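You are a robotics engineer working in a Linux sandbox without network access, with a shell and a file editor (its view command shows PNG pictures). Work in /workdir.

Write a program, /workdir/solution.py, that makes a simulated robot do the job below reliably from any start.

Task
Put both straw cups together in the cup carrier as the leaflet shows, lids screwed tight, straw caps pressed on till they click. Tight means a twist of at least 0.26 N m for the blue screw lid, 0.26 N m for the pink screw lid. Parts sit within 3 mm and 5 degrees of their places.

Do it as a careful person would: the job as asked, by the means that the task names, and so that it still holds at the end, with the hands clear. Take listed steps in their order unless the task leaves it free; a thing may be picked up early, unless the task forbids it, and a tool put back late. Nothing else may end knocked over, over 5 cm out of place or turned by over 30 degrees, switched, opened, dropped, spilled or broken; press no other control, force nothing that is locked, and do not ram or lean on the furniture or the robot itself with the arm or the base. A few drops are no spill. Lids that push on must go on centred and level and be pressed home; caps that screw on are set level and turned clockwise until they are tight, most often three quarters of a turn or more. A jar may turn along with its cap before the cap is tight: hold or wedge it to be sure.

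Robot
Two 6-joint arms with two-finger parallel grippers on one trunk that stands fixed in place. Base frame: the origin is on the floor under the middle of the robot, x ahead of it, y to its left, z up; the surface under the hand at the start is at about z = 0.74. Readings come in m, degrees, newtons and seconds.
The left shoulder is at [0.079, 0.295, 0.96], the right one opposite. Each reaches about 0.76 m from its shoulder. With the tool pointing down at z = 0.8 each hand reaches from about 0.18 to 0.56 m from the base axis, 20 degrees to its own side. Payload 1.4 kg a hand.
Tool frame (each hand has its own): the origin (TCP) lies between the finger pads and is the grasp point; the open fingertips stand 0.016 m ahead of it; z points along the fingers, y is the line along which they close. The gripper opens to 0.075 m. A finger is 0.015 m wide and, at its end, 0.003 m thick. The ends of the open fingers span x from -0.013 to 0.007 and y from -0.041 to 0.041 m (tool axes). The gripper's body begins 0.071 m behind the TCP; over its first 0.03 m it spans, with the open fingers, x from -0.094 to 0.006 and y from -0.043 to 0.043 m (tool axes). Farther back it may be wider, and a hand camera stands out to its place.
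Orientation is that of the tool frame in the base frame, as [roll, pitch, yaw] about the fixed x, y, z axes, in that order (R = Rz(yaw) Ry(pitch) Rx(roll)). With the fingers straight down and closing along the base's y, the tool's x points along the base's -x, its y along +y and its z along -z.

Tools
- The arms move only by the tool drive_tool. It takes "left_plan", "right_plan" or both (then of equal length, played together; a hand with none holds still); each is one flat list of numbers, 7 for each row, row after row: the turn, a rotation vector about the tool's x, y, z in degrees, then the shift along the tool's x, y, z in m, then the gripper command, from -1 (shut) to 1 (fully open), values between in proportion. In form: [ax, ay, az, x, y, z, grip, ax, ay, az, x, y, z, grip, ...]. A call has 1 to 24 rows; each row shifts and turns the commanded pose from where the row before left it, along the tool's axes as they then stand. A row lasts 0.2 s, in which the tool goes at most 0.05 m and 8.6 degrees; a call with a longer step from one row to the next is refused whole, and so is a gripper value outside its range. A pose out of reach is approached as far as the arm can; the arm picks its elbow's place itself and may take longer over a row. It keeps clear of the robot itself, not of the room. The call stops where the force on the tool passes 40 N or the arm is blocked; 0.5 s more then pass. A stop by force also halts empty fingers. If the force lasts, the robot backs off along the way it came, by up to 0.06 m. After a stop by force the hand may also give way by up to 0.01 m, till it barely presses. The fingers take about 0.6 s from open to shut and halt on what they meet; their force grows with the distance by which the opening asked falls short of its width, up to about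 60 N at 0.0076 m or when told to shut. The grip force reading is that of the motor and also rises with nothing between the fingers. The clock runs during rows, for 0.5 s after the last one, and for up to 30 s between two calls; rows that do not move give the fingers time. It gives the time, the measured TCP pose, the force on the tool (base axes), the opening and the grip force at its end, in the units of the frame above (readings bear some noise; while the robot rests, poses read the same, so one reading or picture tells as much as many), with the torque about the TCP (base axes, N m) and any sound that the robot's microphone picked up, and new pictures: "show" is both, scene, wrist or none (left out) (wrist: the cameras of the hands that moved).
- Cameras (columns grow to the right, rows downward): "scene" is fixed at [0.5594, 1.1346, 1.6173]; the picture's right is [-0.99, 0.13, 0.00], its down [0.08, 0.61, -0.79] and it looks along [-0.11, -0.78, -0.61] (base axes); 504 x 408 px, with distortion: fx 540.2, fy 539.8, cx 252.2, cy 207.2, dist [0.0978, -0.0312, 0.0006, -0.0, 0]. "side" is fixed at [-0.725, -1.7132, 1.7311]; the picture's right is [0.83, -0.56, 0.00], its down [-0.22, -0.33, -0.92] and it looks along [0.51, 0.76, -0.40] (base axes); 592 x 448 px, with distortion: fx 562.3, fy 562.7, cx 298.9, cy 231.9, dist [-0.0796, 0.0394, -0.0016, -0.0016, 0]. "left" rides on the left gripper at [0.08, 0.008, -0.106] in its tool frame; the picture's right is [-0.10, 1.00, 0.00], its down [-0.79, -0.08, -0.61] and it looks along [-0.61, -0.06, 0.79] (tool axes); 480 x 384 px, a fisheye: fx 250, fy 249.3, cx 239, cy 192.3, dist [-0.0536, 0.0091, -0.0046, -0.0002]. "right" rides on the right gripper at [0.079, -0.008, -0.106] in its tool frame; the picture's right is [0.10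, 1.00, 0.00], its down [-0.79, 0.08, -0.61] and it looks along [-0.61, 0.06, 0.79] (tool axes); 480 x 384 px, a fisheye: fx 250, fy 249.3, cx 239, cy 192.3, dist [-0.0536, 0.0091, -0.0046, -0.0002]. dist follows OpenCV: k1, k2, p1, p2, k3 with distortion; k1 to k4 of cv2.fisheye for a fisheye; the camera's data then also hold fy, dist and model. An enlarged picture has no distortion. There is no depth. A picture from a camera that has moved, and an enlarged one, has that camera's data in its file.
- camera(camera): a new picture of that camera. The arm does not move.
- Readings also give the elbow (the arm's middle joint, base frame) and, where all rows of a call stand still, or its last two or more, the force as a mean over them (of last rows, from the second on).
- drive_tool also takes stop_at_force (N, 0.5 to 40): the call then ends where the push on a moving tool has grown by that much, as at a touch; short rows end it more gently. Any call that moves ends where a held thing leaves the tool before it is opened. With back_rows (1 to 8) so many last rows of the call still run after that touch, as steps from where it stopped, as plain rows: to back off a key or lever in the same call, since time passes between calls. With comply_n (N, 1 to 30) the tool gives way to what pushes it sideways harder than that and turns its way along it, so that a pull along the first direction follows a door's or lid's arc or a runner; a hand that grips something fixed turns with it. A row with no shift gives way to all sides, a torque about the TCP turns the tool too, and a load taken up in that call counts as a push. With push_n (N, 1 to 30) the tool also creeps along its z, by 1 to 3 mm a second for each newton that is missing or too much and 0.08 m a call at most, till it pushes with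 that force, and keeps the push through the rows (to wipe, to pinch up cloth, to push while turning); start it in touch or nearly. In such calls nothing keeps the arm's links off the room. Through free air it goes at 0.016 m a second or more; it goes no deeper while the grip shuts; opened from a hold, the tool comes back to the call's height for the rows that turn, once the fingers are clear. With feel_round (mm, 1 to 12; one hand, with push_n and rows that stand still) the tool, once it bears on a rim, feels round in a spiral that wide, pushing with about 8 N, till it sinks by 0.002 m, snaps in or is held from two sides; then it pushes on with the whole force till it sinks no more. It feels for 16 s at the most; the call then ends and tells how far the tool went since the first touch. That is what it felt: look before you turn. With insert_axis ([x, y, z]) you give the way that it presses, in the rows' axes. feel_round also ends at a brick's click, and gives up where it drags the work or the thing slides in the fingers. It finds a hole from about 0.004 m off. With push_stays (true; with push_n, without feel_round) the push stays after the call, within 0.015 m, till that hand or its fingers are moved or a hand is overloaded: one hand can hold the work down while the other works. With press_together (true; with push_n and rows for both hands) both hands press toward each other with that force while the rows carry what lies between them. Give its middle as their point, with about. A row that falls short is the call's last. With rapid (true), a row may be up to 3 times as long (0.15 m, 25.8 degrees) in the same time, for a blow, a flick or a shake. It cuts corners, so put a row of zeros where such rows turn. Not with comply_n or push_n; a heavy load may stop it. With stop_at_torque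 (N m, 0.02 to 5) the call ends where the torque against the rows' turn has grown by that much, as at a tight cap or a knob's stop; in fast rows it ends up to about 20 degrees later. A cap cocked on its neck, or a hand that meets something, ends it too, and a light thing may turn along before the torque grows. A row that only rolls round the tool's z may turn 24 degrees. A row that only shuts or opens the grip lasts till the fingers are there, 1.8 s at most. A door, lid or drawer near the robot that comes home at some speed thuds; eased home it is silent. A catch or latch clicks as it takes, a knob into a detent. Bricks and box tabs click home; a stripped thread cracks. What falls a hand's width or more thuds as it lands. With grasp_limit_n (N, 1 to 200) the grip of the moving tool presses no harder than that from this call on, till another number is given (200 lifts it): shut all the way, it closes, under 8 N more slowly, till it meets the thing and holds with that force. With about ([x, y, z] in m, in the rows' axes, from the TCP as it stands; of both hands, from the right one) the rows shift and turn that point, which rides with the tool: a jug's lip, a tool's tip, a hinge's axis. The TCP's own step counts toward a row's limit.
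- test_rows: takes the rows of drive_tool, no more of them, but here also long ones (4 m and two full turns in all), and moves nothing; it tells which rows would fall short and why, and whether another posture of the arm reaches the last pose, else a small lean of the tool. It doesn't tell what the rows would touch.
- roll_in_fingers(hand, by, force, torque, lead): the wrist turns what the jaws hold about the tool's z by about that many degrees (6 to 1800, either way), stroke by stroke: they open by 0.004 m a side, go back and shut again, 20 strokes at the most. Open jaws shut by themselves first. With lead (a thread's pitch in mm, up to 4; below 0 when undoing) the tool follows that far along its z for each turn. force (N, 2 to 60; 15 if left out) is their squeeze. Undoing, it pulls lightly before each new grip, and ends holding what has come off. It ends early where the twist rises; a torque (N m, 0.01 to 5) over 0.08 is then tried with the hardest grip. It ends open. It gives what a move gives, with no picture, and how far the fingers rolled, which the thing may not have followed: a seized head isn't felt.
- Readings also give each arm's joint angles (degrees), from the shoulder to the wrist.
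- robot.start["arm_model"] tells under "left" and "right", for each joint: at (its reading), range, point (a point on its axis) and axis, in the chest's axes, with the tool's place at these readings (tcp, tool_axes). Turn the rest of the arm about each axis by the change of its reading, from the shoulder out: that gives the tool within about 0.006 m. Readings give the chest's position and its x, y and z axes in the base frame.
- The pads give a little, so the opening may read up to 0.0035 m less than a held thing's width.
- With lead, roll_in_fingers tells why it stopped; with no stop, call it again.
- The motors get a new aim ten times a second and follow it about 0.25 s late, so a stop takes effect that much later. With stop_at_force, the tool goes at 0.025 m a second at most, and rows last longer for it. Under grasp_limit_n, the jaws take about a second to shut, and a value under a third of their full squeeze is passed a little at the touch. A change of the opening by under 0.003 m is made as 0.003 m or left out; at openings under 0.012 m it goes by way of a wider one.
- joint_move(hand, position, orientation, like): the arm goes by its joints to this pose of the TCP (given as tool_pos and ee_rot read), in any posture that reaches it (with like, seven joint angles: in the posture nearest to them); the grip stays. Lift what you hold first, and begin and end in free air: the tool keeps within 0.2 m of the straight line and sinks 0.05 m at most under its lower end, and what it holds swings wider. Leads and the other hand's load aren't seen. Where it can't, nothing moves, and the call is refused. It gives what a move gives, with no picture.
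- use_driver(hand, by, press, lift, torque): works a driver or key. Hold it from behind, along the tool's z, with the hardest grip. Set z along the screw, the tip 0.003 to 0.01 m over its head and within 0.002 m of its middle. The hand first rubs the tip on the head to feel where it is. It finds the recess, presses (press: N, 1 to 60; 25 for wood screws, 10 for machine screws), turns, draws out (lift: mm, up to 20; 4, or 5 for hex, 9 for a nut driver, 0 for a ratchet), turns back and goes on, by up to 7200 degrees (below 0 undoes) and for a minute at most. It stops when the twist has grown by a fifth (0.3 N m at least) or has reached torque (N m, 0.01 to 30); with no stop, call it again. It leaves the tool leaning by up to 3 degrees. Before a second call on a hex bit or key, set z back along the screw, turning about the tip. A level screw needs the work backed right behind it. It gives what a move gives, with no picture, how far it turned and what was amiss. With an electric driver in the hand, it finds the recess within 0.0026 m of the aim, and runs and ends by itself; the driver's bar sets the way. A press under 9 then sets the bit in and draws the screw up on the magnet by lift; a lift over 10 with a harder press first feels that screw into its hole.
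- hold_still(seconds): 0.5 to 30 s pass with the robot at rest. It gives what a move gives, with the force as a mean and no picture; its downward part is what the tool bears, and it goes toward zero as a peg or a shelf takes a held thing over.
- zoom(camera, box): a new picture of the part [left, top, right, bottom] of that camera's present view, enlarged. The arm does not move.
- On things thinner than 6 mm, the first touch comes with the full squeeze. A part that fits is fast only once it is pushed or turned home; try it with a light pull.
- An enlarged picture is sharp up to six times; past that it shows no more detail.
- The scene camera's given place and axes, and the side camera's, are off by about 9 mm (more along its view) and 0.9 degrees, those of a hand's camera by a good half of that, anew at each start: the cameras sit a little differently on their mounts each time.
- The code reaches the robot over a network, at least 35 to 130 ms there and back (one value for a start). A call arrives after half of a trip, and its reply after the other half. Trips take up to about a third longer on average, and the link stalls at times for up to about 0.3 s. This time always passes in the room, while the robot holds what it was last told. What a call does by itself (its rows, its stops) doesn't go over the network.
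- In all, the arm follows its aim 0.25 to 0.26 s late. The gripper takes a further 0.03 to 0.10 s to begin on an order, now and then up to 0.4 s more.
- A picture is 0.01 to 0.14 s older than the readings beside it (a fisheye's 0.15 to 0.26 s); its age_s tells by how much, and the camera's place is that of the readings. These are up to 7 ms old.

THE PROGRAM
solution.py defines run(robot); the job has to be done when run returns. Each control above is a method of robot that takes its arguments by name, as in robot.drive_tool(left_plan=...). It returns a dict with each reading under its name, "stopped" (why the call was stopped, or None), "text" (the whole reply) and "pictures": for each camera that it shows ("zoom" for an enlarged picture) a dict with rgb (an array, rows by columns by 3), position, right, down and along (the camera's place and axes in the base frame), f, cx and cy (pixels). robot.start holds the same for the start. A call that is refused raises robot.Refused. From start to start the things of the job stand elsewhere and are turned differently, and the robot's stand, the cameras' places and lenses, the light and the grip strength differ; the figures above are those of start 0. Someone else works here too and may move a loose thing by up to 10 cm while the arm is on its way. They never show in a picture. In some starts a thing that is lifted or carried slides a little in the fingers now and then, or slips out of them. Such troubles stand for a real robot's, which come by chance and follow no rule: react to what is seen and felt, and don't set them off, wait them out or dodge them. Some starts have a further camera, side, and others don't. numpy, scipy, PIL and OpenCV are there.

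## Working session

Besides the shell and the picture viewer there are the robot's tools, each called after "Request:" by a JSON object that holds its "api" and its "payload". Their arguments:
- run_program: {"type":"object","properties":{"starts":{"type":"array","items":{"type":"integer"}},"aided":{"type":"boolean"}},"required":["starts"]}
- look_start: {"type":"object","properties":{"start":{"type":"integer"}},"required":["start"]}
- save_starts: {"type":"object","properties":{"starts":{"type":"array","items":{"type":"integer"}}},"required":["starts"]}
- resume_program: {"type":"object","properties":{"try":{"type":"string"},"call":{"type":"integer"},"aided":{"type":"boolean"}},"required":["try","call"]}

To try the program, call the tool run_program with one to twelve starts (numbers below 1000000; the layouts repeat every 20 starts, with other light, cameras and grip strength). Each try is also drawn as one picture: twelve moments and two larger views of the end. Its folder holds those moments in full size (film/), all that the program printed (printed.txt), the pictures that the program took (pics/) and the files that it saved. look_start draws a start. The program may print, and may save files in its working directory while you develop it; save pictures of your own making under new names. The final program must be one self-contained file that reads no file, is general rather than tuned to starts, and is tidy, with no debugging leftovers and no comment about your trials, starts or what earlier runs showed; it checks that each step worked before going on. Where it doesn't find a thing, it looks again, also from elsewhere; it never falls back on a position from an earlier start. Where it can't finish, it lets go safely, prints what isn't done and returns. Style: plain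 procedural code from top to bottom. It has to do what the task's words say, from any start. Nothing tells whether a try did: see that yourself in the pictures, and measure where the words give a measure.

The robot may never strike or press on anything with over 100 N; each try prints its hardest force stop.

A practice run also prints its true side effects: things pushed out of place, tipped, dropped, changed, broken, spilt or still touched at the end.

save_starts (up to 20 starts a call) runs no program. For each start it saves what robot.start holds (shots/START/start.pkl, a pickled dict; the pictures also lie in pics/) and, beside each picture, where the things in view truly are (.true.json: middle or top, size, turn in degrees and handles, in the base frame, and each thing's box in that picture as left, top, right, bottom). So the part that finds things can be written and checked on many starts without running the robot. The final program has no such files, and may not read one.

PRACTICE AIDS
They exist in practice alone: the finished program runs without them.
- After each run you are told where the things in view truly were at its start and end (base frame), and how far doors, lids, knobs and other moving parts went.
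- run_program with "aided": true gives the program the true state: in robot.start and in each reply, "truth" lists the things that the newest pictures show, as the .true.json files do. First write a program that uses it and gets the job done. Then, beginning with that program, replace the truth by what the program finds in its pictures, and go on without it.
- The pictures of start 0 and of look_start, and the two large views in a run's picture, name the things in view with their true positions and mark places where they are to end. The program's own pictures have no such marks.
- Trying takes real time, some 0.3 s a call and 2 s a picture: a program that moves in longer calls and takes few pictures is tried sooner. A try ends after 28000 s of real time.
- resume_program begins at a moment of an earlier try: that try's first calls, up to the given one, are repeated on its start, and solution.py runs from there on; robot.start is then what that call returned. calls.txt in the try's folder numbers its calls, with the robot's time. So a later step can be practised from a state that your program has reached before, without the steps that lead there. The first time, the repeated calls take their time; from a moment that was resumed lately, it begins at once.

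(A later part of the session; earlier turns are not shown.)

```bash
cd /workdir && cat src/c_motion.py src/d_look.py
```

```text
# ---------------------------------------------------------------- room for the arms

ROBOT_PLATE = (np.array([-0.2, -0.5, 0.8]), np.array([0.175, 0.5, 0.895]))
BODY = np.array([(x, y, -86, 18) for x in (-77, -44, -11) for y in (-36, -12, 12, 36)]
                + [(-44, 0, z, 33) for z in (-115, -145)]
                + [(15, 0, -114, 14), (45, 0, -114, 12), (87, 0, -116, 23)]) / 1000
FINGER = np.array([(x, thick / 2, z, thick / 2)
                   for z, thick in ((14, 3), (7, 4), (0, 5), (-8, 7), (-16, 9), (-26, 15), (-38, 22), (-54, 28))
                   for x in np.linspace(7 - thick / 2, 0.87 * z - 18 + thick / 2, 4)]) / 1000


def placed(spheres, pose):
    return np.c_[spheres[:, :3] @ pose[1].T + pose[0], spheres[:, 3]]


def arm_spheres(hand, q, gap):
    """Spheres (x, y, z, radius) that fill the arm, and those that fill its fingers."""
    points, axes, tool = chain(hand, q)
    links = np.vstack([np.linspace(points[2], points[3], 6), points[4], points[4] + 0.05 * axes[4]])
    finger = FINGER + [0, gap / 2, 0, 0]
    return (np.vstack([np.c_[links, np.full(len(links), 0.036)], placed(BODY, tool)]),
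            placed(np.vstack([finger, finger * [1, -1, 1, 1]]), tool))


def part_spheres(kind):
    spheres = []
    for radius, low, high in solids(kind):
        for z in np.linspace(low, high, 2 + int((high - low) / 0.015)):
            turns = np.linspace(0, 2 * np.pi, 12 if radius > 0.01 else 3, endpoint=False)
            spheres += [(radius * np.cos(turn), radius * np.sin(turn), z, 0) for turn in turns]
    return np.array(spheres)


def obstacles(hand, leave_out=()):
    """All that a hand may hit, as rounded boxes: middles, axes, half sizes, radii, and the other arm."""
    boxes = [("robot", np.mean(ROBOT_PLATE, 0), np.eye(3), np.diff(ROBOT_PLATE, axis=0)[0] / 2, 0)]
    for name, thing in things.items():
        if name not in leave_out and not thing.get("held"):
            p, R = thing["pose"]
            for solid in solids(thing["kind"]):
                radius, low, high = (solid[0], solid[1] * UP, solid[2] * UP) if len(solid) == 3 else (0, *solid)
                boxes.append((name, p + R @ (low + high) / 2, R, (high - low) / 2, radius))
    world = dict(zip(("names", "middle", "axes", "half", "radius"), map(np.array, zip(*boxes))))
    other = other_hand(hand)
    world["arm"] = arm_spheres(other, joints_for(other, true_pose(other)), arms[other]["gap"])
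    return world


def distances(spheres, world):
    """The distance of the spheres from each of the boxes."""
    beyond = np.maximum(abs((spheres[:, :3] - world["middle"][:, None]) @ world["axes"]) - world["half"][:, None], 0)
    across = np.maximum(np.hypot(beyond[..., 0], beyond[..., 1]) - world["radius"][:, None], 0)
    return (np.hypot(across, beyond[..., 2]) - spheres[:, 3]).min(1)


def clearance(hand, q, gap, world, touching=None, load=None):
    """How far the arm and its load keep from everything; the fingers may be at the things in touching."""
    body, fingers = arm_spheres(hand, q, gap)
    if load is not None:
        fingers = np.vstack([fingers, placed(load, tool_at(hand, q))])
    gaps = [distances(body, world).min(), (body[:, 2] - body[:, 3]).min() - TABLE]
    if touching is None:
        gaps += [distances(fingers, world).min(), (fingers[:, 2] - fingers[:, 3]).min() - TABLE]
    else:
        gaps.append(distances(fingers, world)[~np.isin(world["names"], touching)].min())
    own, other = np.vstack([body, fingers[::3]]), np.vstack([world["arm"][0], world["arm"][1][::3]])
    return min(*gaps, (cdist(own[:, :3], other[:, :3]) - own[:, 3:] - other[:, 3]).min())


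def raised(hand, q, lift):
    """The joints for the tool so much higher, tipped outward as far as the reach needs."""
    p, R = tool_at(hand, q)
    for tip in range(0, 60, 6):
        higher = joints_for(hand, (p + lift * UP, rot(-np.radians(tip) * about("z", q[0])[:, 1]) @ R))
        if joint_room(higher) > min(3, joint_room(q) - 0.1):
            return higher
    return q


def dense(corners, degrees=2.5):
    path = [corners[0]]
    for a, b in zip(corners, corners[1:]):
        path += list(np.linspace(a, b, 2 + int(abs(b - a).max() / degrees))[1:])


def route(hand, goal):
    """A path of joint angles to a pose, over whatever stands between."""
    start, end, gap = joints_for(hand, true_pose(hand)), joints_for(hand, goal), arms[hand]["gap"]
    world, held = obstacles(hand), held_by(hand)
    load = placed(part_spheres(things[held]["kind"]), things[held]["in_hand"]) if held else None
    ends = [(tool_at(hand, q)[0], clearance(hand, q, gap, world, load=load) - 0.003) for q in (start, end)]
    lifts = (0, 0.04, 0.08, 0.13, 0.19)
    best, best_margin = None, -0.015
    for first, second in sorted(((a, b) for a in lifts for b in lifts), key=sum):
        path, margin = dense([start, raised(hand, start, first), raised(hand, end, second), end]), 1
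        for q in path:
            wanted = min(0.03, *(room + 0.25 * np.linalg.norm((tool_at(hand, q)[0] - p)[:2]) for p, room in ends))
            margin = min(margin, clearance(hand, q, gap, world, load=load) - wanted)
            if margin <= best_margin:
                break
        else:
            best, best_margin = path, margin
            if margin >= 0:
                break
    if best is None:
        raise Trouble(f"no free way for the {hand} hand")
    return best


# ---------------------------------------------------------------- moving
# Each joint is a spring with friction. Its command is set ahead of the wanted angle by the lag
# that friction causes, and by the deflection that gives a wanted force.

STIFFNESS = np.radians([80, 80, 80, 10, 10, 10])
FRICTION = np.array([0.3, 0.89, 0.51, 0.45, 0.44, 0.43])
FRICTION_ONSET = np.array([0.15, 0.05, 0.07, 0.11, 0.11, 0.08])
SAG = np.array([0, -0.24, 0, -0.07, 0, 0])
WIDE_OPEN = 0.075
PARKED = np.array([40.0, -5, 100, 70, 0, 0])


def other_hand(hand):
    return HANDS[1 - HANDS.index(hand)]


def held_by(hand):
    return next((name for name, thing in things.items() if thing.get("held") == hand), None)


def joints_read(reply, hand):
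    turn = Rotation.from_euler("xyz", reply[hand + "_ee_rot"], degrees=True)
    return joints_for(hand, (np.array(reply[hand + "_tool_pos"]), turn.as_matrix()))


def note(reply):
    for hand, arm in arms.items():
        q = joints_read(reply, hand)
        arm.update(q=q, travel=arm["travel"] + abs(q - arm["q"]), gap=reply[hand + "_finger_gap"],
                   force=np.array(reply[hand + "_ft_force"]), torque=np.array(reply[hand + "_torque"]))


def send(robot, aims, still=1, **options):
    """Command each hand through its list of joint angles. Returns the replies' texts."""
    plans, count, text = {}, max(map(len, aims.values())) + still, ""
    for hand, path in aims.items():
        arm, rows = arms[hand], []
        for aim in path:
            step = twist_between(tool_at(hand, arm["aim"]), tool_at(hand, aim))
            pose = tool_at(hand, arm["aim"])
            parts = 1 + int(max(np.degrees(np.linalg.norm(step[:3])) / 8.5, np.linalg.norm(step[3:]) / 0.049))
            for _ in range(parts):
                rows.append([*np.degrees(step[:3] @ pose[1]) / parts, *step[3:] @ pose[1] / parts, arm["grip"]])
                pose = twisted(pose, step / parts)
            arm["aim"] = aim
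        plans[hand], count = rows, max(count, len(rows) + still)
    for hand, rows in plans.items():
        rows += [[0] * 6 + [arms[hand]["grip"]]] * (count - len(rows))
    for i in range(0, count, 24):
        reply = robot.drive_tool(**{hand + "_plan": np.ravel(rows[i:i + 24]).tolist() for hand, rows in plans.items()},
                                 **options)
        note(reply)
        text += reply["text"]
        if reply["stopped"]:
            for hand in aims:
                arms[hand].update(aim=arms[hand]["q"] + SAG, lag=np.zeros(6))
            raise Trouble(reply["stopped"])
    return text


def paced(hand, path, speed):
    """Points on a path of joint angles, one for each row, with a gentle start and end."""
    poses = [tool_at(hand, q) for q in path]
    steps = np.array([twist_between(a, b) for a, b in zip(poses, poses[1:])])
    rows = np.maximum(np.degrees(np.linalg.norm(steps[:, :3], axis=1)) / 7.5, np.linalg.norm(steps[:, 3:], axis=1) / speed / 0.2)
    along = np.r_[0, np.cumsum(rows + 1e-9)]
    count = int(along[-1] + 2.3) if along[-1] > 0.5 else 1
    pace = np.cumsum(np.minimum(1, 0.4 * np.minimum(np.arange(1, count + 1), np.arange(count, 0, -1))))
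    return np.array([np.interp(pace / pace[-1] * along[-1], along, column) for column in np.transpose(path)]).T


def deflection(hand, q, force):
    """How far the command must lie ahead for the fingers to push down with a force."""
    push = -force * UP
    return jacobian(hand, q).T @ np.r_[np.cross(PINCH * tool_at(hand, q)[1][:, 2], push), push] / STIFFNESS


def follow(robot, paths, speed=0.22, still=1, force=0, **options):
    """Move along paths of joint angles, which are meant as those of an arm without errors."""
    aims, starts = {}, {}
    for hand, path in paths.items():
        arm, aims[hand] = arms[hand], []
        starts[hand] = before = arm["q"]
        for point in paced(hand, path, speed):
            q = true_joints(hand, tool_at(hand, point))
            arm["lag"] = arm["lag"] + (np.sign(q - before) * FRICTION - arm["lag"]) * (1 - np.exp(-abs(q - before) / FRICTION_ONSET))
            aims[hand].append(np.clip(q + arm["lag"] + SAG + deflection(hand, q, force), JOINT_LOW, JOINT_HIGH))
            before = q
    return send(robot, aims, still, **options), starts


def settle_lag(hand, start):
    """After a free move, bring the believed command into line with where the arm has got to."""
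    arm = arms[hand]
    trust = np.exp(-abs(arm["q"] - start) / 1.5)
    seen = np.clip(arm["aim"] - arm["q"] - SAG, -1.2 * FRICTION, 1.2 * FRICTION)
    arm["lag"] = trust * seen + (1 - trust) * arm["lag"]
    arm["aim"] = arm["q"] + arm["lag"] + SAG


def line(hand, goal):
    start = true_pose(hand)
    twist = twist_between(start, goal)
    count = 2 + int(np.linalg.norm(twist[3:]) / 0.01 + np.linalg.norm(twist[:3]) / 0.05)
    path = [joints_for(hand, twisted(start, share * twist)) for share in np.linspace(0, 1, count)]
    if min(map(joint_room, path[1:])) < -1:
        raise Trouble(f"out of the {hand} hand's reach")
    return path


def move_freely(robot, paths, speed=0.22, still=1):
    _, starts = follow(robot, paths, speed, still)
    for hand, start in starts.items():
        settle_lag(hand, start)


def move(robot, hand, goal, speed=0.1, still=1):
    """Move straight to a pose through free air."""
    move_freely(robot, {hand: line(hand, goal)}, speed, still)


def travel(robot, hand, goal):
    """Go to a pose over the things on the table."""
    move_freely(robot, {hand: route(hand, goal)}, still=2)


def park(robot, hand):
    parked = tool_at(hand, PARKED * [SIDE[hand], 1, 1, 1, 1, 1])
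    if np.linalg.norm(true_pose(hand)[0] - parked[0]) > 0.04:
        travel(robot, hand, parked)


def set_gap(robot, hand, gap, rows=3):
    arms[hand]["grip"] = float(np.clip(2 * gap / WIDE_OPEN - 1, -1, 1))
    send(robot, {hand: []}, rows)


def shut(robot, hand, force):
    arms[hand]["grip"] = -1.0
    send(robot, {hand: []}, 5, grasp_limit_n=force)


def press(robot, hand, force, pose=None, rows=4, still=2):
    """Change the push on something that holds the tool at a pose. Returns the reply's text."""
    arm = arms[hand]
    q = arm["q"] if pose is None else true_joints(hand, pose)
    arm["lag"] = np.zeros(6)
    return send(robot, {hand: np.linspace(arm["aim"], q + SAG + deflection(hand, q, force), rows + 1)[1:]}, still)


def unload(robot, hand, pose=None):
    press(robot, hand, 0, pose, 3, 1)
    arms[hand]["lag"] = np.clip(arms[hand]["aim"] - arms[hand]["q"] - SAG, -FRICTION, FRICTION)


# ---------------------------------------------------------------- keeping the map up to date

def doubt_of(turn, shift, axes=np.eye(3)):
    """A covariance from spreads in degrees about, and millimetres along, some axes."""
    spread = np.kron(np.eye(2), axes) * np.r_[np.radians(turn), np.array(shift) / 1000]
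    return spread @ spread.T


def upright(thing):
    return thing["pose"][1][2, 2] > 0.7


def freedom(thing, shift, turn=0.3):
    """The covariance of a thing that may have slid by so many millimetres on what bears it."""
    kind = thing["kind"]
    lean = 0.8 if kind == "straw" and upright(thing) else 0
    if kind in PROFILE and upright(thing):
        turn = 0
    return doubt_of([lean, lean, turn], [shift, shift, 0.4 if thing.get("on") else 0.05])


def take_view(robot, hand, spots=()):
    """The hand camera's picture, with enlargements of spots given as (point, radius)."""
    arm = arms[hand]
    pictures = [robot.camera(camera=hand)["pictures"][hand]]
    camera = compose(true_pose(hand), arm["mount"])
    height, width = pictures[0]["rgb"].shape[:2]
    for point, radius in spots:
        u, v = pixels(pictures[0], camera, point)[0]
        half = np.clip(pictures[0]["f"] * radius / np.linalg.norm(point - camera[0]), 40, 110)
        box = [int(np.clip(value, 0, limit)) for value, limit in
               ((u - half, width), (v - half, height), (u + half, width), (v + half, height))]
        if min(box[2] - box[0], box[3] - box[1]) > 45:
            pictures.append(robot.zoom(camera=hand, box=box)["pictures"]["zoom"])
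    return dict(hand=hand, posture=posture(hand, arm["q"]), read=tool_at(hand, arm["q"]), gap=arm["gap"], raw=pictures)


def made_ready(view):
    """A view with its pictures prepared and its tool pose as expected; also that pose's covariance."""
    hand = view["hand"]
    if "pictures" not in view:
        view.update(pictures=[prepare(picture, hand, view["gap"]) for picture in view["raw"]], mount=arms[hand]["mount"])
    (twist,), doubt = errors_at([view["posture"]])
    view["tool"] = twisted(view["read"], twist)
    return doubt


def trial_items(view, names):
    """Copies of things to be fitted; a held one may have turned or slid between the fingers."""
    items = []
    for name in names:
        item = dict(things[name], name=name)
        if item.get("held") == view["hand"]:
            loose = item["loose"]
            item.update(pose=compose(view["tool"], item["in_hand"]), 
                        doubt=doubt_of(loose * np.array([0.4, 1.5, 0.4]), loose * np.array([1, 0.4, 1]), view["tool"][1]))
            along = np.outer(item["pose"][1][:, 2], item["pose"][1][:, 2])
            across = block_diag(np.eye(3) - along, np.eye(3))
            item["doubt"] = across @ item["doubt"] @ across
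            if item["kind"] == "bumper":
                jaws = view["tool"][1][:, 1]
                item["squeeze"] = np.eye(3) - np.outer(jaws, jaws) * max(0, 1 - view["gap"] / WIDTH["bumper"])
        else:
            item.update(held=None, doubt=item["doubt"] + freedom(item, 0.3, 0.1))
        items.append(item)
    return items


def take_in(view):
    """Correct the map and the arm's errors from a view. Returns the names of things that are not where they were."""
    missing, widest = [], 7
    for _ in range(3):
        doubt = made_ready(view)
        items = trial_items(view, [name for name in things if name not in missing])
        after = fit([view], doubt, items, widest)
        gone = [item["name"] for item in items if item["shown"][0] >= 24 and support(item) < 0.3]
        if not gone:
            break
        if sum(item["fitting"][0] for item in items) < 0.4 * sum(item["shown"][0] for item in items) and widest == 7:
            widest = 16
        else:
            missing += gone
    learn(view, np.linalg.inv(after[:6, :6]) - np.linalg.inv(doubt))
    view["seen"] = {}
    for i, item in enumerate(items, 1):
        thing = things[item["name"]]
        if item["shown"][0] >= 10 and support(item) >= 0.3:
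            view["seen"][item["name"]] = item["fitting"][0]
            thing["pose"] = item["pose"]
            if item["held"]:
                thing.update(in_hand=compose(inverse(view["tool"]), item["pose"]), loose=1)
            else:
                thing["doubt"] = after[6 * i:6 * i + 6, 6 * i:6 * i + 6]
    view["items"] = items
    return missing


def look(robot, hand, *spots):
    view = take_view(robot, hand, spots)
    view["missing"] = take_in(view)
    return view
```

```bash
cd /workdir && cat src/f_plan.py src/g_skills.py
```

```text
# ---------------------------------------------------------------- choosing grasps
# A part is pinched across its axis, a little ahead of the TCP. Tilt is the angle between the
# fingers and that axis, spin the turn about it.

PINCH = 0.009
PINCH_HEIGHT = {"bumper": 0.025, "cup": 0.066, "basket": 0.075, "lid": 0.012, "straw": 0.1245, "cap": 0.011}
WIDTH = {"bumper": 0.059, "cup": 0.052, "basket": 0.047, "lid": 0.058, "straw": 0.008, "cap": 0.018}
# How high a part's foot sits over that of the part it goes on, and how far above that it meets the opening.
SEAT = {"bumper": 0.005, "cup": 0.004, "basket": 0.0244, "lid": 0.082, "straw": -0.054, "cap": 0.1145}
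ENTRY = {"bumper": 0.0116, "cup": 0.028, "basket": 0.0696, "lid": 0.0215, "straw": 0.084, "cap": 0.0155}
HOVER = 0.04
TILTS = range(-180, 180, 5)


def axis_frame(pose):
    """A round part's pose with a spin that depends on its axis alone."""
    p, R = pose
    if R[2, 2] > 0.7:
        return p, swing(UP, R[:, 2])
    if R[2, 2] < -0.7:
        return p, swing(-UP, R[:, 2]) @ about("y", 180)
    return p, about("z", np.degrees(np.arctan2(R[1, 2], R[0, 2]))) @ about("y", angle(R[:, 2], UP))


def grasp_pose(pose, height, tilt, spin):
    p, R = axis_frame(pose)
    tool = R @ about("z", spin) @ about("y", -tilt) @ FINGERS_DOWN
    return p + height * R[:, 2] - PINCH * tool[:, 2], tool


def opening(kind):
    return min(WIDE_OPEN, WIDTH[kind] + 0.028)


def stack_under(name):
    """The names of a thing and of all that bears it."""
    return [name] + stack_under(things[name]["on"]) if name else []


def joint_strain(hand, poses):
    """The joints for some tool poses, and what speaks against them; infinite where they can't be had."""
    joints, room = [], 90
    for pose in poses:
        joints.append(joints_for(hand, pose))
        room = min(room, joint_room(joints[-1]))
        if room < 3:
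            return np.inf, joints
    return max(0, 14 - room) ** 2 / 25 + (joints[0][4] / 45) ** 2 + (joints[0][5] / 100) ** 2, joints


def crowding(hand, joints, gap, world, touching):
    free = 1000 * min(clearance(hand, q, gap, world, touching) for q in joints)
    return max(0, 24 - free) ** 2 / 40 if free > 3 else np.inf


def grips_at(name, pose, height, lifts, gap, base, keys):
    """For each (hand, tilt) that can hold a part at a pose and at lifts over it: the least cost and its spin."""
    touching, grips = [name] + stack_under(base), {}
    others = [thing for other, thing in things.items() if other not in touching and not thing.get("held")]
    worlds = {hand: obstacles(hand, [name]) for hand in HANDS}
    watched = pose[0] + pose[1][:, 2] * (ENTRY[things[name]["kind"]] if base else height)
    for hand, tilt in keys:
        options = []
        for spin in range(-180, 180, 15 if abs(pose[1][2, 2]) > 0.7 else 180):
            tool = grasp_pose(pose, height, tilt, spin)
            if tool[1][2, 2] < 0.4:
                options.append((*joint_strain(hand, [shifted(tool, lift * UP) for lift in lifts]), spin, tool))
        for cost, joints, spin, tool in sorted(options, key=lambda option: option[0]):
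            if cost >= grips.get((hand, tilt), [np.inf])[0]:
                break
            eye = compose(shifted(tool, lifts[1] * UP), arms[hand]["mount"])[0]
            cost += crowding(hand, joints, gap, worlds[hand], touching) + 6 * hidden(watched[None], eye, others)[0]
            cost += ((angle(tool[1][:, 2], -UP) - 10) / 35) ** 2
            if cost < grips.get((hand, tilt), [np.inf])[0]:
                grips[hand, tilt] = cost, spin
    return grips


def best_transfer(height, here, there):
    """The cheapest grip that serves at two places, as a plan; its cost is infinite if there is none."""
    plans = [dict(hand=key[0], tilt=key[1], height=height, spin=here[key][1], place_spin=there[key][1],
                  cost=here[key][0] + there[key][0]) for key in here if key in there]
    return min(plans, key=lambda plan: plan["cost"], default=dict(cost=np.inf))


def resting(kind, spot, heading=None):
    """The pose of a part that stands on the table at a spot, or lies there with its top toward a heading."""
    if heading is None:
        return np.array([*spot, TABLE]), np.eye(3)
    R = about("z", heading) @ about("y", 90)
    return np.array([*spot, TABLE + WIDTH[kind] / 2]) - R[:, 2] * PROFILE[kind][-1][1] / 2000, R


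def free_spots(name):
    """Roomy places on the table within easy reach, the best first."""
    world = obstacles("left", [name])
    spots = np.array([(x, y) for x in np.arange(0.27, 0.6, 0.025) for y in np.arange(-0.45, 0.46, 0.025)])
    room = np.array([distances(np.array([[*spot, TABLE + 0.01, 0], [*spot, TABLE + 0.09, 0]]), world).min() for spot in spots])
    near = np.linalg.norm(spots - things[name]["pose"][0][:2], axis=1)
    merit = np.minimum(room, 0.11) - 0.15 * np.hypot(spots[:, 0] - 0.38, 0.5 * spots[:, 1]) - 0.05 * near
    chosen = []
    for i in np.argsort(-merit):
        if room[i] > 0.03 + max(WIDTH[things[name]["kind"]], PROFILE[things[name]["kind"]][-1][1] / 1000) / 2:
            if all(np.linalg.norm(spots[i] - other) > 0.09 for other in chosen):
                chosen.append(spots[i])
    return chosen[:8]


def plan_move(name, base):
    """How to move a part toward its seat: straight there, or to a place on the table ("relay") to be taken anew."""
    part = things[name]
    kind, pose = part["kind"], part["pose"]
    height, keys = PINCH_HEIGHT[kind], [(hand, tilt) for hand in HANDS for tilt in TILTS]
    if pose[1][2, 2] < -0.7:
        height = min(height, PROFILE[kind][-1][1] / 1000 - 0.018)
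    lifts = (0, 0.05 if part["on"] else HOVER, HOVER / 2)
    here = grips_at(name, pose, height, lifts, opening(kind), part["on"], keys)
    seat_lifts = (0, ENTRY[kind] + 0.015, ENTRY[kind] / 2)
    home = grips_at(name, seat_of(name, base), height, seat_lifts, WIDTH[kind] + 0.014, base, keys)
    best = best_transfer(height, here, home)
    if upright(part):
        headings = [None] if kind != "straw" else []
    else:
        headings = [*range(0, 360, 30)] + [None] * (kind not in ("straw", "cap"))
    for spot in free_spots(name) if best["cost"] > 12 else ():
        for heading in headings:
            relay = resting(kind, spot, heading)
            there = grips_at(name, relay, height, (0, HOVER), opening(kind), None, {**here, **home})
            plan = best_transfer(height, here, there)
            plan.update(relay=relay, cost=plan["cost"] + 6 + min(40, best_transfer(height, there, home)["cost"]))
            best = min(best, plan, key=lambda plan: plan["cost"])
        if best["cost"] < 14:
            break
    if best["cost"] == np.inf:
        raise Trouble(f"no hand can move the {name}")
    return best


def stroke_spins(name, hand, tilt):
    """The spins, in clockwise order, of the longest stroke that a hand can give a lid at a tilt."""
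    world, runs = obstacles(hand, [name]), [[]]
    free = {}
    for spin in range(0, 360, 10):
        cost, joints = joint_strain(hand, [grasp_pose(things[name]["pose"], PINCH_HEIGHT["lid"], tilt, spin)])
        free[spin] = cost < np.inf and joint_room(joints[0]) > 7 and crowding(hand, joints, WIDE_OPEN, world, stack_under(name)) < 5
    for spin in range(720, 0, -10):
        runs += [runs.pop() + [spin]] if free[spin % 360] else [[]]
    return max(runs, key=len)


def seat_of(name, base):
    """The pose that a part has when it is home on its base."""
    kind, (p, R) = things[name]["kind"], things[base]["pose"]
    if kind == "bumper":
        across = POCKET[0] * (-1 if things[name]["colour"] == "blue" else 1)
        p = p + R @ [across / 1000, POCKET[1] / 1000, 0]
    R = swing(UP, R[:, 2])
    return p + SEAT[kind] * R[:, 2], R


# ---------------------------------------------------------------- picking and setting

BUMPER_SQUEEZED = 0.051
GRIP_FORCE = {"cup": 30, "basket": 25, "lid": 40, "straw": 25, "cap": 30}
TOLERANCE = {"bumper": 0.001, "cup": 0.0011, "basket": 0.001, "lid": 0.0009, "straw": 0.0007, "cap": 0.0007}


def pinch_point(tool):
    return tool[0] + PINCH * tool[1][:, 2]


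def point_on(thing, height):
    return thing["pose"][0] + height * thing["pose"][1][:, 2]


def reach(robot, hand, goal, speed=0.1, within=0.001):
    """Move to a pose through free air, and again while the readings say that it was missed."""
    for _ in range(3):
        if np.linalg.norm(pinch_point(true_pose(hand)) - pinch_point(goal)) < within:
            break
        move(robot, hand, goal, speed)


def holding(hand, kind):
    return kind == "bumper" or abs(arms[hand]["gap"] - WIDTH[kind] + 0.001) < 0.005


def grip(robot, name, hand, height, force):
    """Shut the fingers on a part, which then rides with the hand."""
    part = things[name]
    if part["kind"] == "bumper":
        set_gap(robot, hand, BUMPER_SQUEEZED)
    else:
        shut(robot, hand, force)
    if not holding(hand, part["kind"]):
        raise Trouble(f"the fingers missed the {name}")
    p, R = compose(inverse(true_pose(hand)), part["pose"])
    part.update(held=hand, in_hand=(p - (p + height * R[:, 2]) * [0, 1, 0], R), pivot=height, loose=2)


def let_go(robot, name, gap):
    part = things[name]
    hand = part["held"]
    part.update(pose=axis_frame(compose(true_pose(hand), part["in_hand"])), held=None, pivot=0)
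    part["doubt"] = freedom(part, 2, 6)
    set_gap(robot, hand, gap)


def approach(robot, name, plan):
    """Bring the open fingers round a part."""
    part, hand = things[name], plan["hand"]

    def grasp():
        return grasp_pose(part["pose"], plan["height"], plan["tilt"], plan["spin"])

    park(robot, other_hand(hand))
    arms[hand]["grip"] = 2 * opening(part["kind"]) / WIDE_OPEN - 1
    travel(robot, hand, shifted(grasp(), HOVER * UP))
    if name not in look(robot, hand, (point_on(part, plan["height"]), 0.05))["seen"]:
        raise Trouble(f"the {name} is not where it was")
    if np.linalg.norm((true_pose(hand)[0] - grasp()[0])[:2]) > 0.004:
        move(robot, hand, shifted(grasp(), 0.8 * HOVER * UP))
    move(robot, hand, shifted(grasp(), 0.002 * UP))
    if name not in look(robot, hand)["seen"]:
        raise Trouble(f"the {name} is not between the fingers")
    reach(robot, hand, grasp(), within=0.0016)


def pick(robot, name, plan):
    """Grip a part as planned and lift it clear."""
    part, hand = things[name], plan["hand"]
    approach(robot, name, plan)
    grip(robot, name, hand, plan["height"], GRIP_FORCE.get(part["kind"]))
    lift, part["on"] = 0.05 if part["on"] else 0.03, None
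    move(robot, hand, shifted(true_pose(hand), lift * UP), 0.07)


def tool_for(name, pose, like):
    """The tool pose, turned much like another, that puts a held part at a pose."""
    p, R = things[name]["in_hand"]
    turned = swing(like[1] @ R[:, 2], pose[1][:, 2]) @ like[1]
    return pose[0] - turned @ p, turned


def part_offset(name, pose):
    """Where a held part's foot is from a pose, and its lean against it."""
    p, R = compose(true_pose(things[name]["held"]), things[name]["in_hand"])
    return p - pose[0], angle(R[:, 2], pose[1][:, 2])


def check_hold(robot, name, base):
    """Look at a held part and at the opening that it is to enter."""
    part = things[name]
    hand, kind = part["held"], part["kind"]
    view = look(robot, hand, (seat_of(name, base)[0] + ENTRY[kind] * UP, 0.5 * WIDTH[kind] + 0.018))
    if name not in view["seen"] or not holding(hand, kind):
        raise Trouble(f"the {name} is no longer in the fingers")


def align(robot, name, base, like, bias):
    """Bring a held part just over its opening, looking at both until they line up."""
    hand, kind = things[name]["held"], things[name]["kind"]
    for _ in range(5):
        check_hold(robot, name, base)
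        over = shifted(seat_of(name, base), bias + (ENTRY[kind] + 0.004) * UP)
        miss, lean = part_offset(name, over)
        trace("align", name, 1000 * miss, round(lean, 1), "in hand", 1000 * things[name]["in_hand"][0])
        if np.hypot(*miss[:2]) < TOLERANCE[kind] and miss[2] < 0.003 and lean < 2:
            return
        if np.hypot(*miss[:2]) > 0.004 and miss[2] > 0.004:
            move(robot, hand, shifted(tool_for(name, over, like), miss[2] * UP))
        reach(robot, hand, tool_for(name, over, like), 0.05, 0.0006)


def insert(robot, name, base, like):
    """Lower a held part through its opening and down to its seat."""
    hand, kind = things[name]["held"], things[name]["kind"]
    bias = np.zeros(3)
    for _ in range(6):
        align(robot, name, base, like, bias)
        seat = seat_of(name, base)
        for depth in (0.007, 0.011):
            inside = shifted(seat, (ENTRY[kind] - depth) * UP)
            follow(robot, {hand: line(hand, tool_for(name, inside, like))}, 0.04)
            miss = part_offset(name, seat)[0]
            trace("entering", name, 1000 * miss, arms[hand]["force"])
            if miss[2] < ENTRY[kind] - 0.004:
                follow(robot, {hand: line(hand, tool_for(name, seat, like))}, 0.06)
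                trace("down", name, 1000 * part_offset(name, seat)[0], arms[hand]["force"])
                return
        check_hold(robot, name, base)
        bias = np.clip(bias - 0.5 * part_offset(name, seat_of(name, base))[0] * [1, 1, 0], -0.002, 0.002)
        unload(robot, hand)
        move(robot, hand, shifted(true_pose(hand), 0.006 * UP), 0.05)
    raise Trouble(f"the {name} does not go in")


def withdraw(robot, name):
    """Open the fingers a little and take them up and away from a part."""
    hand = things[name]["held"]
    let_go(robot, name, WIDTH[things[name]["kind"]] + 0.014)
    move(robot, hand, shifted(true_pose(hand), 0.035 * UP), 0.08)
```

```bash
cd /workdir && for f in dev/hook.py dev/x.py dev/mk.sh dev/common.py dev/load.py dev/e9.py dev/e10.py dev/t19.py dev/mont.py; do echo "#### $f"; cat $f; done
```

```text
#### dev/hook.py
import pickle,time,re,os
exec(open('/workdir/dev/common.py').read())
DEV=dict(n=0,t=0,log=[],truth=[],views=[],t0=time.time())
def trace(*a): print(f"[{DEV['n']} {DEV['t']:.0f}s]",*a)
class Spy:
    def __init__(s,robot): s.r=robot; s.start=robot.start; s.Refused=robot.Refused
    def __getattr__(s,name):
        def call(**kw):
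            r=getattr(s.r,name)(**kw); DEV['n']+=1; DEV['t']=r.get('time_s',DEV['t'])
            if r.get('truth') and r.get('pictures'): DEV['truth']=r['truth']
            first=r['text'].split('\n')
            extra=[l for l in first if not re.match(r'(time_s|left|right|chest|[\d.]+ times)',l) and l.strip()]
            if extra and name not in('camera','zoom'): trace('   TEXT',' | '.join(extra)[:300])
            DEV['log'].append((DEV['n'],name,{k:v for k,v in r.items() if k not in('pictures','truth')},{h:arms[h]['aim'].copy() for h in arms}))
            return r
        return call
def save_state(tag):
    trace('STATE',tag); pickle.dump(dict(things=things,arms=arms,errors=errors,n=DEV['n']),open(f'state_{DEV["n"]}.pkl','wb'))
def load_state(path):
    s=pickle.load(open(path,'rb')); things.update(s['things']); arms.update(s['arms']); errors.update(s['errors']); DEV['n']=s['n']
_take_in=take_in
def take_in(view):
    before={k:t['pose'] for k,t in things.items()}; expect=twisted(view['read'],errors_at([view['posture']])[0][0])
    state=pickle.dumps(dict(things=things,arms=arms,errors=errors))
    m=_take_in(view); cam=compose(view['tool'],view['mount'])
    ims=[draw(p,cam,view['items'],1 if i else 1.25) for i,p in enumerate(view['pictures'])]
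    cv2.imwrite(f'look_{DEV["n"]:03d}.jpg',np.hstack([cv2.resize(i,(int(i.shape[1]*480/i.shape[0]),480)) for i in ims]))
    if os.environ.get('KEEP','1')=='1':
        pickle.dump((state,{k:v for k,v in view.items() if k not in('pictures','items')},DEV['truth']),open(f'view_{DEV["n"]:03d}.pkl','wb'))
    d=twist_between(expect,view['tool'])
    trace('  look',view['hand'][0],'innov',np.r_[np.degrees(d[:3]),1000*d[3:]].round(1),' '.join(f"{i['name'].replace('blue ','b').replace('pink ','p').replace('basket ','bk')}:{i['shown'][0]}/{support(i):.1f}" for i in view['items'] if i['shown'][0]>=20),'MISSING %s'%m if m else '')
    return m
def truth(*names):
    for t in DEV['truth']:
        if any(n in t['name'] for n in names): trace('     truth',t['name'],t['centre'],t['foot_top_z'],'yaw',t['yaw'],'tilt',t['tilt'])
def aided_start(robot):
    init_arms(robot.start); things.update(from_truth(robot.start['truth']))
    for h in HANDS:
        raw=robot.start['pictures'][h]; trace('calib',calibrate_camera(h,[raw],.075))
        view=dict(hand=h,posture=posture(h,arms[h]['q']),read=tool_at(h,arms[h]['q']),gap=.075,raw=[raw])
        doubt=made_ready(view); items=trial_items(view,list(things)); after=fit([view],doubt,items,22)
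        learn(view,np.linalg.inv(after[:6,:6])-np.linalg.inv(doubt)); take_in(view)
def guarded(f):
    def run(robot):
        robot=Spy(robot)
        try: f(robot)
        finally:
            pickle.dump(DEV['log'],open('log.pkl','wb')); trace('real',round(time.time()-DEV['t0']))
    return run
#### dev/x.py
def state(hand,name,seat,tag):
    m,lean=part_offset(name,seat); trace(tag,1000*m,round(lean,1),'F',arms[hand]['force'],'T',arms[hand]['torque'],'gap',arms[hand]['gap'],'J6',round(arms[hand]['q'][5],1))
def tname(name): return 'basket' if 'basket' in name else name.replace(' lid',' screw lid').replace(' cap',' straw cap')
def yaws(*names):
    trace('     truth',' | '.join(f"{t['name'][-9:]} {t['centre'][:2]} z{t['foot_top_z'][0]} yaw {t['yaw']:.0f} t{t['tilt']}" for n in names for t in DEV['truth'] if n in t['name']))
def turned(pose,centre,degrees):
    R=about('z',degrees); return centre+R@(pose[0]-centre),R@pose[1]
def arc(hand,pose,centre,a,b):
    return [joints_for(hand,turned(pose,centre,d)) for d in np.linspace(a,b,2+int(abs(b-a)/3))]
def fetch(robot,name,base):
    for hop in range(3):
        plan=plan_move(name,base); trace(name,plan); hand=plan['hand']; kind=things[name]['kind']
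        pick(robot,name,plan); save_state('picked')
        if 'relay' not in plan: break
        like=grasp_pose(plan['relay'],plan['height'],plan['tilt'],plan['place_spin'])
        travel(robot,hand,tool_for(name,shifted(plan['relay'],.03*UP),like)); look(robot,hand)
        follow(robot,{hand:line(hand,tool_for(name,shifted(plan['relay'],-.002*UP),like))},.04); state(hand,name,plan['relay'],'relay down')
        withdraw(robot,name); things[name]['pose']=plan['relay']; look(robot,hand); yaws(tname(name)); trace(things[name]['pose'][0])
    like=grasp_pose(seat_of(name,base),plan['height'],plan['tilt'],plan['place_spin'])
    travel(robot,hand,tool_for(name,shifted(seat_of(name,base),(ENTRY[kind]+.015)*UP),like))
    return like
#### dev/mk.sh
#!/bin/bash
cd /workdir; cat src/*.py dev/hook.py dev/x.py $1 > solution.py; python3 -m py_compile solution.py
#### dev/common.py
np.set_printoptions(precision=2,suppress=True,linewidth=170,legacy='1.25')
def init_arms(r):
    errors.clear();things.clear()
    for h in HANDS:
        q=joints_read(r,h)
        arms[h]=dict(q=q,aim=q+SAG,lag=np.zeros(6),travel=np.zeros(6),mount=nominal_mount(h),balance=np.ones(3,np.float32),gap=.075,grip=1.)
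def from_truth(truth):
    out={}
    for t in truth:
        n=t['name']; kind=n.split()[-1]; c=np.array(t['centre'])
        if kind not in (*PROFILE,'carrier','stand','leaflet'): continue
        col=n.split()[0] if n[:4] in COLOURS else 'wood' if kind=='stand' else 'white'
        R=about('z',t['yaw']); p=np.array([c[0],c[1],t['foot_top_z'][0]])
        if kind=='cap' and t['tilt']>45: R=R@about('y',-90); p=c-R[:,2]*.012
        if kind=='leaflet': p=p+R@[0,-.0965,0]; R=R@about('x',60)
        if kind=='stand': R=R
        name=f'{col} {kind}' if col in COLOURS else kind
        if kind=='basket': name='basket 2' if 'basket 1' in out else 'basket 1'
        out[name]=dict(kind=kind,colour=col,pose=(p,R),on='stand' if kind=='straw' else None)
        out[name]['doubt']=freedom(out[name],.5,.5)
    if 'stand' not in out:
        for t in out.values(): t['on']=None
    return out
def draw(pic,camera,items,sc=2):
    im=cv2.resize(pic['rgb'][:,:,::-1],None,fx=sc,fy=sc,interpolation=cv2.INTER_CUBIC)
    for o in items:
        W=edges_of(o,camera[0])[0]; ok=~hidden(W,camera[0],items)&((W-camera[0])@camera[1][:,2]>.02)
        for u in pixels(pic,camera,W[ok]):
            if 0<=u[0]<pic['rgb'].shape[1]-1 and 0<=u[1]<pic['rgb'].shape[0]-1 and ('free' not in pic or pic['free'][int(u[1]+.5),int(u[0]+.5)]): cv2.circle(im,tuple(np.round(((u+.5)*sc-.5)*16).astype(int)),14,(0,255,255) if o.get('held') else (0,255,0),-1,cv2.LINE_AA,4)
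    return im
#### dev/load.py
import sys,glob,pickle,json,time
sys.path.insert(0,'/workdir/dev')
for _f in sorted(glob.glob('/workdir/src/*.py')): exec(compile(open(_f).read(),_f,'exec'))
from mont import mont
exec(open('/workdir/dev/common.py').read())
def truth_of(start):
    seen={}
    for f in glob.glob(f'/workdir/shots/{start%20}/pics/*.true.json'):
        for t in json.load(open(f))['things']: seen[(t['name'],tuple(t['centre']))]=t
    return from_truth([seen[k] for k in sorted(seen)])
#### dev/e9.py
@guarded
def run(robot):
    load_state('/workdir/runs/010_start5/state_180.pkl'); hand='right'; name='pink lid'; base='pink cup'
    T=('pink screw','pink cup','pink bumper','carrier')
    let_go(robot,name,.075); things[name].update(pose=seat_of(name,base),on=base,doubt=doubt_of([0,0,0],[2,2,2]))
    seat=seat_of(name,base); spin=125
    reach(robot,hand,grasp_pose(seat,.012,10,spin)); look(robot,hand); seat=things[name]['pose']
    pose=grasp_pose(seat,.012,10,spin); reach(robot,hand,pose); grip(robot,name,hand,.012,60)
    press(robot,hand,32,pose); state(hand,name,seat,'pressed')
    for d in (0,-20):
        follow(robot,{hand:arc(hand,pose,seat[0],d,d-20)},force=32,still=2); state(hand,name,seat,'turned'); robot.camera(camera=hand); yaws(*T)
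    unload(robot,hand,turned(pose,seat[0],-40)); state(hand,name,seat,'unloaded'); withdraw(robot,name); look(robot,hand); yaws(*T); save_state('tight')
    name,base='pink straw','pink lid'; T=('pink straw','pink screw','stand')
    like=fetch(robot,name,base); save_state('fetched'); yaws(*T)
    insert(robot,name,base,like); seat=seat_of(name,base); look(robot,hand); yaws(*T); save_state('inserted')
    for f in (5,15):
        press(robot,hand,f); state(hand,name,seat,f'press {f}'); robot.camera(camera=hand); yaws(*T)
    unload(robot,hand); things[name]['on']=base; withdraw(robot,name); look(robot,hand,(seat[0]+.11*UP,.04)); yaws(*T); save_state('straw in')
    name,base='pink cap','pink straw'; T=('pink straw','pink screw')
    like=fetch(robot,name,base); save_state('fetched'); yaws(*T); hand=things[name]['held']
    insert(robot,name,base,like); seat=seat_of(name,base); look(robot,hand); yaws(*T); save_state('inserted')
    press(robot,hand,4); state(hand,name,seat,f'press'); unload(robot,hand)
    things[name]['on']=base; withdraw(robot,name); look(robot,hand,(seat[0]+.01*UP,.04)); yaws(*T); save_state('cap on')
    g=grips_at(name,things[name]['pose'],.013,(0,.03),.04,base,[(h,t) for h in HANDS for t in range(0,60,5)])
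    k=min(g,key=lambda k:g[k][0]+k[1]/5); hand=k[0]
    approach(robot,name,dict(hand=hand,tilt=k[1],spin=g[k][1],height=.013)); grip(robot,name,hand,.013,50); pose=true_pose(hand); save_state('regripped')
    for f in (6,12,18,24,30,36):
        text=press(robot,hand,f,pose); state(hand,name,seat,f'press {f}'); robot.camera(camera=hand); yaws(*T)
        if 'click' in text: print(text); break
    unload(robot,hand,pose); withdraw(robot,name); look(robot,hand,(seat[0]+.01*UP,.04)); yaws(*T,'pink cup','pink bumper','basket')
#### dev/e10.py
@guarded
def run(robot):
    load_state('/workdir/runs/010_start5/state_180.pkl'); hand='right'; name='pink lid'; base='pink cup'
    T=('pink screw','pink cup','pink bumper','carrier')
    let_go(robot,name,.075); things[name].update(pose=seat_of(name,base),on=base,doubt=doubt_of([0,0,0],[2,2,2]))
    seat=seat_of(name,base); spin=60
    move_freely(robot,{hand:arc(hand,grasp_pose(seat,.012,10,125),seat[0],0,spin-125)})
    reach(robot,hand,grasp_pose(seat,.012,10,spin)); look(robot,hand); seat=things[name]['pose']
    pose=grasp_pose(seat,.012,10,spin); reach(robot,hand,pose); grip(robot,name,hand,.012,60); foot=things[base]['pose'][0]
    def show(tag):
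        robot.camera(camera=hand); g={n:t for n in T for t in DEV['truth'] if n in t['name']}
        rel=(g['pink screw']['yaw']-g['pink cup']['yaw']+180)%360-180
        trace(tag,'F',arms[hand]['force'],'T',arms[hand]['torque'],'rel',rel,'cup',g['pink cup']['yaw'],g['pink cup']['tilt'],'bumper',g['pink bumper']['yaw'],g['pink bumper']['tilt'],g['pink bumper']['centre'],g['carrier']['centre'],g['carrier']['yaw'])
    def path(a,b,axis,lean):
        L=rot(np.radians(lean)*axis); out=[]
        for d in np.linspace(a,b,2+int(abs(b-a)/3)):
            p,R=turned(pose,seat[0],d); out.append(joints_for(hand,(foot+L@(p-foot),L@R)))
        return out
    ax=unit(pose[1][:,0]*[1,1,0]); ay=np.cross(UP,ax)
    press(robot,hand,34,pose); show('pressed')
    follow(robot,{hand:path(0,30,ax,0)},force=34,still=2); show('loosen 30')
    follow(robot,{hand:path(30,15,ax,0)},force=34,still=2); show('free cw')
    follow(robot,{hand:path(15,0,ax,0)},force=34,still=2); show('free cw')
    d=0
    for tag,axis,lean in (('0',ax,0),('x1.5',ax,1.5),('x3',ax,3),('x-3',ax,-3),('y3',ay,3),('y-3',ay,-3),('x4.5',ax,4.5)):
        for i in range(3):
            step=14 if i==0 else 8
            follow(robot,{hand:path(d,d-step,axis,lean)},force=34,still=2); d-=step; show(f'lean {tag} {d}')
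        follow(robot,{hand:path(d,d+10,axis,lean)},force=34,still=2); show('undo 10'); 
        follow(robot,{hand:path(d+10,d+20,axis,lean)},force=34,still=2); d+=20; show('undo 20')
    unload(robot,hand,turned(pose,seat[0],d)); withdraw(robot,name); show('end')
#### dev/t19.py
exec(open('/workdir/dev/load.py').read())
for s in map(int,sys.argv[1:]):
    r=pickle.load(open(f'/workdir/shots/{s}/start.pkl','rb')); init_arms(r); things.update(truth_of(s))
    for h in HANDS: arms[h]['q']=PARKED*[SIDE[h],1,1,1,1,1]
    out=[];t0=time.time()
    if len([k for k in things if k!='leaflet'])<14: print(s,'incomplete',len(things)); continue
    for kind in PROFILE:
        for i,c in enumerate(COLOURS):
            name=f'{c} {kind}' if kind!='basket' else f'basket {i+1}'
            base={'bumper':'carrier','cup':f'{c} bumper','basket':f'{c} cup','lid':f'{c} cup','straw':f'{c} lid','cap':f'{c} straw'}[kind]
            txt=''
            for hop in range(3):
                try: p=plan_move(name,base)
                except Trouble as e: txt+='NONE'; break
                txt+=f"{p['hand'][0]}{p['tilt']}/{p['cost']:.0f}"
                if 'relay' not in p: break
                txt+='>'; things[name]['pose']=p['relay']
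            things[name].update(pose=seat_of(name,base),on=base)
            if kind=='lid':
                best=max(((len(stroke_spins(name,h,t))*10-10-t,h,t) for h in HANDS for t in range(0,55,10)))
                txt+=f"[{best[1][0]}{best[2]}:{best[0]+best[2]}]"
            if kind=='cap':
                g=grips_at(name,things[name]['pose'],.011,(0,.025),.04,base,[(h,t) for h in HANDS for t in range(0,60,5)])
                k=min(g,key=lambda k:g[k][0]+k[1]/5); txt+=f"[{k[0][0]}{k[1]}/{g[k][0]:.0f}]"
            out.append(txt)
    print(s,' '.join(out),f'{time.time()-t0:.0f}s',flush=True)
#### dev/mont.py
import cv2,sys,numpy as np
def mont(ims,out,cols=4,size=480,labels=None):
    cs=[]
    for i,im in enumerate(ims):
        s=size/max(im.shape[:2]); im=cv2.resize(im,None,fx=s,fy=s,interpolation=cv2.INTER_AREA if s<1 else cv2.INTER_CUBIC)
        c=np.zeros((size,size,3),np.uint8); c[:im.shape[0],:im.shape[1]]=im[:size,:size]
        if labels: cv2.putText(c,str(labels[i]),(3,14),0,.5,(0,255,255),1)
        cs.append(c)
    while len(cs)%cols: cs.append(cs[0]*0)
    cv2.imwrite(out,np.vstack([np.hstack(cs[i:i+cols]) for i in range(0,len(cs),cols)]))
if __name__=='__main__':
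    fs=sys.argv[4:]
    mont([cv2.imread(f) for f in fs],sys.argv[1],int(sys.argv[2]),int(sys.argv[3]),[f.split('/')[-1] for f in fs])
```

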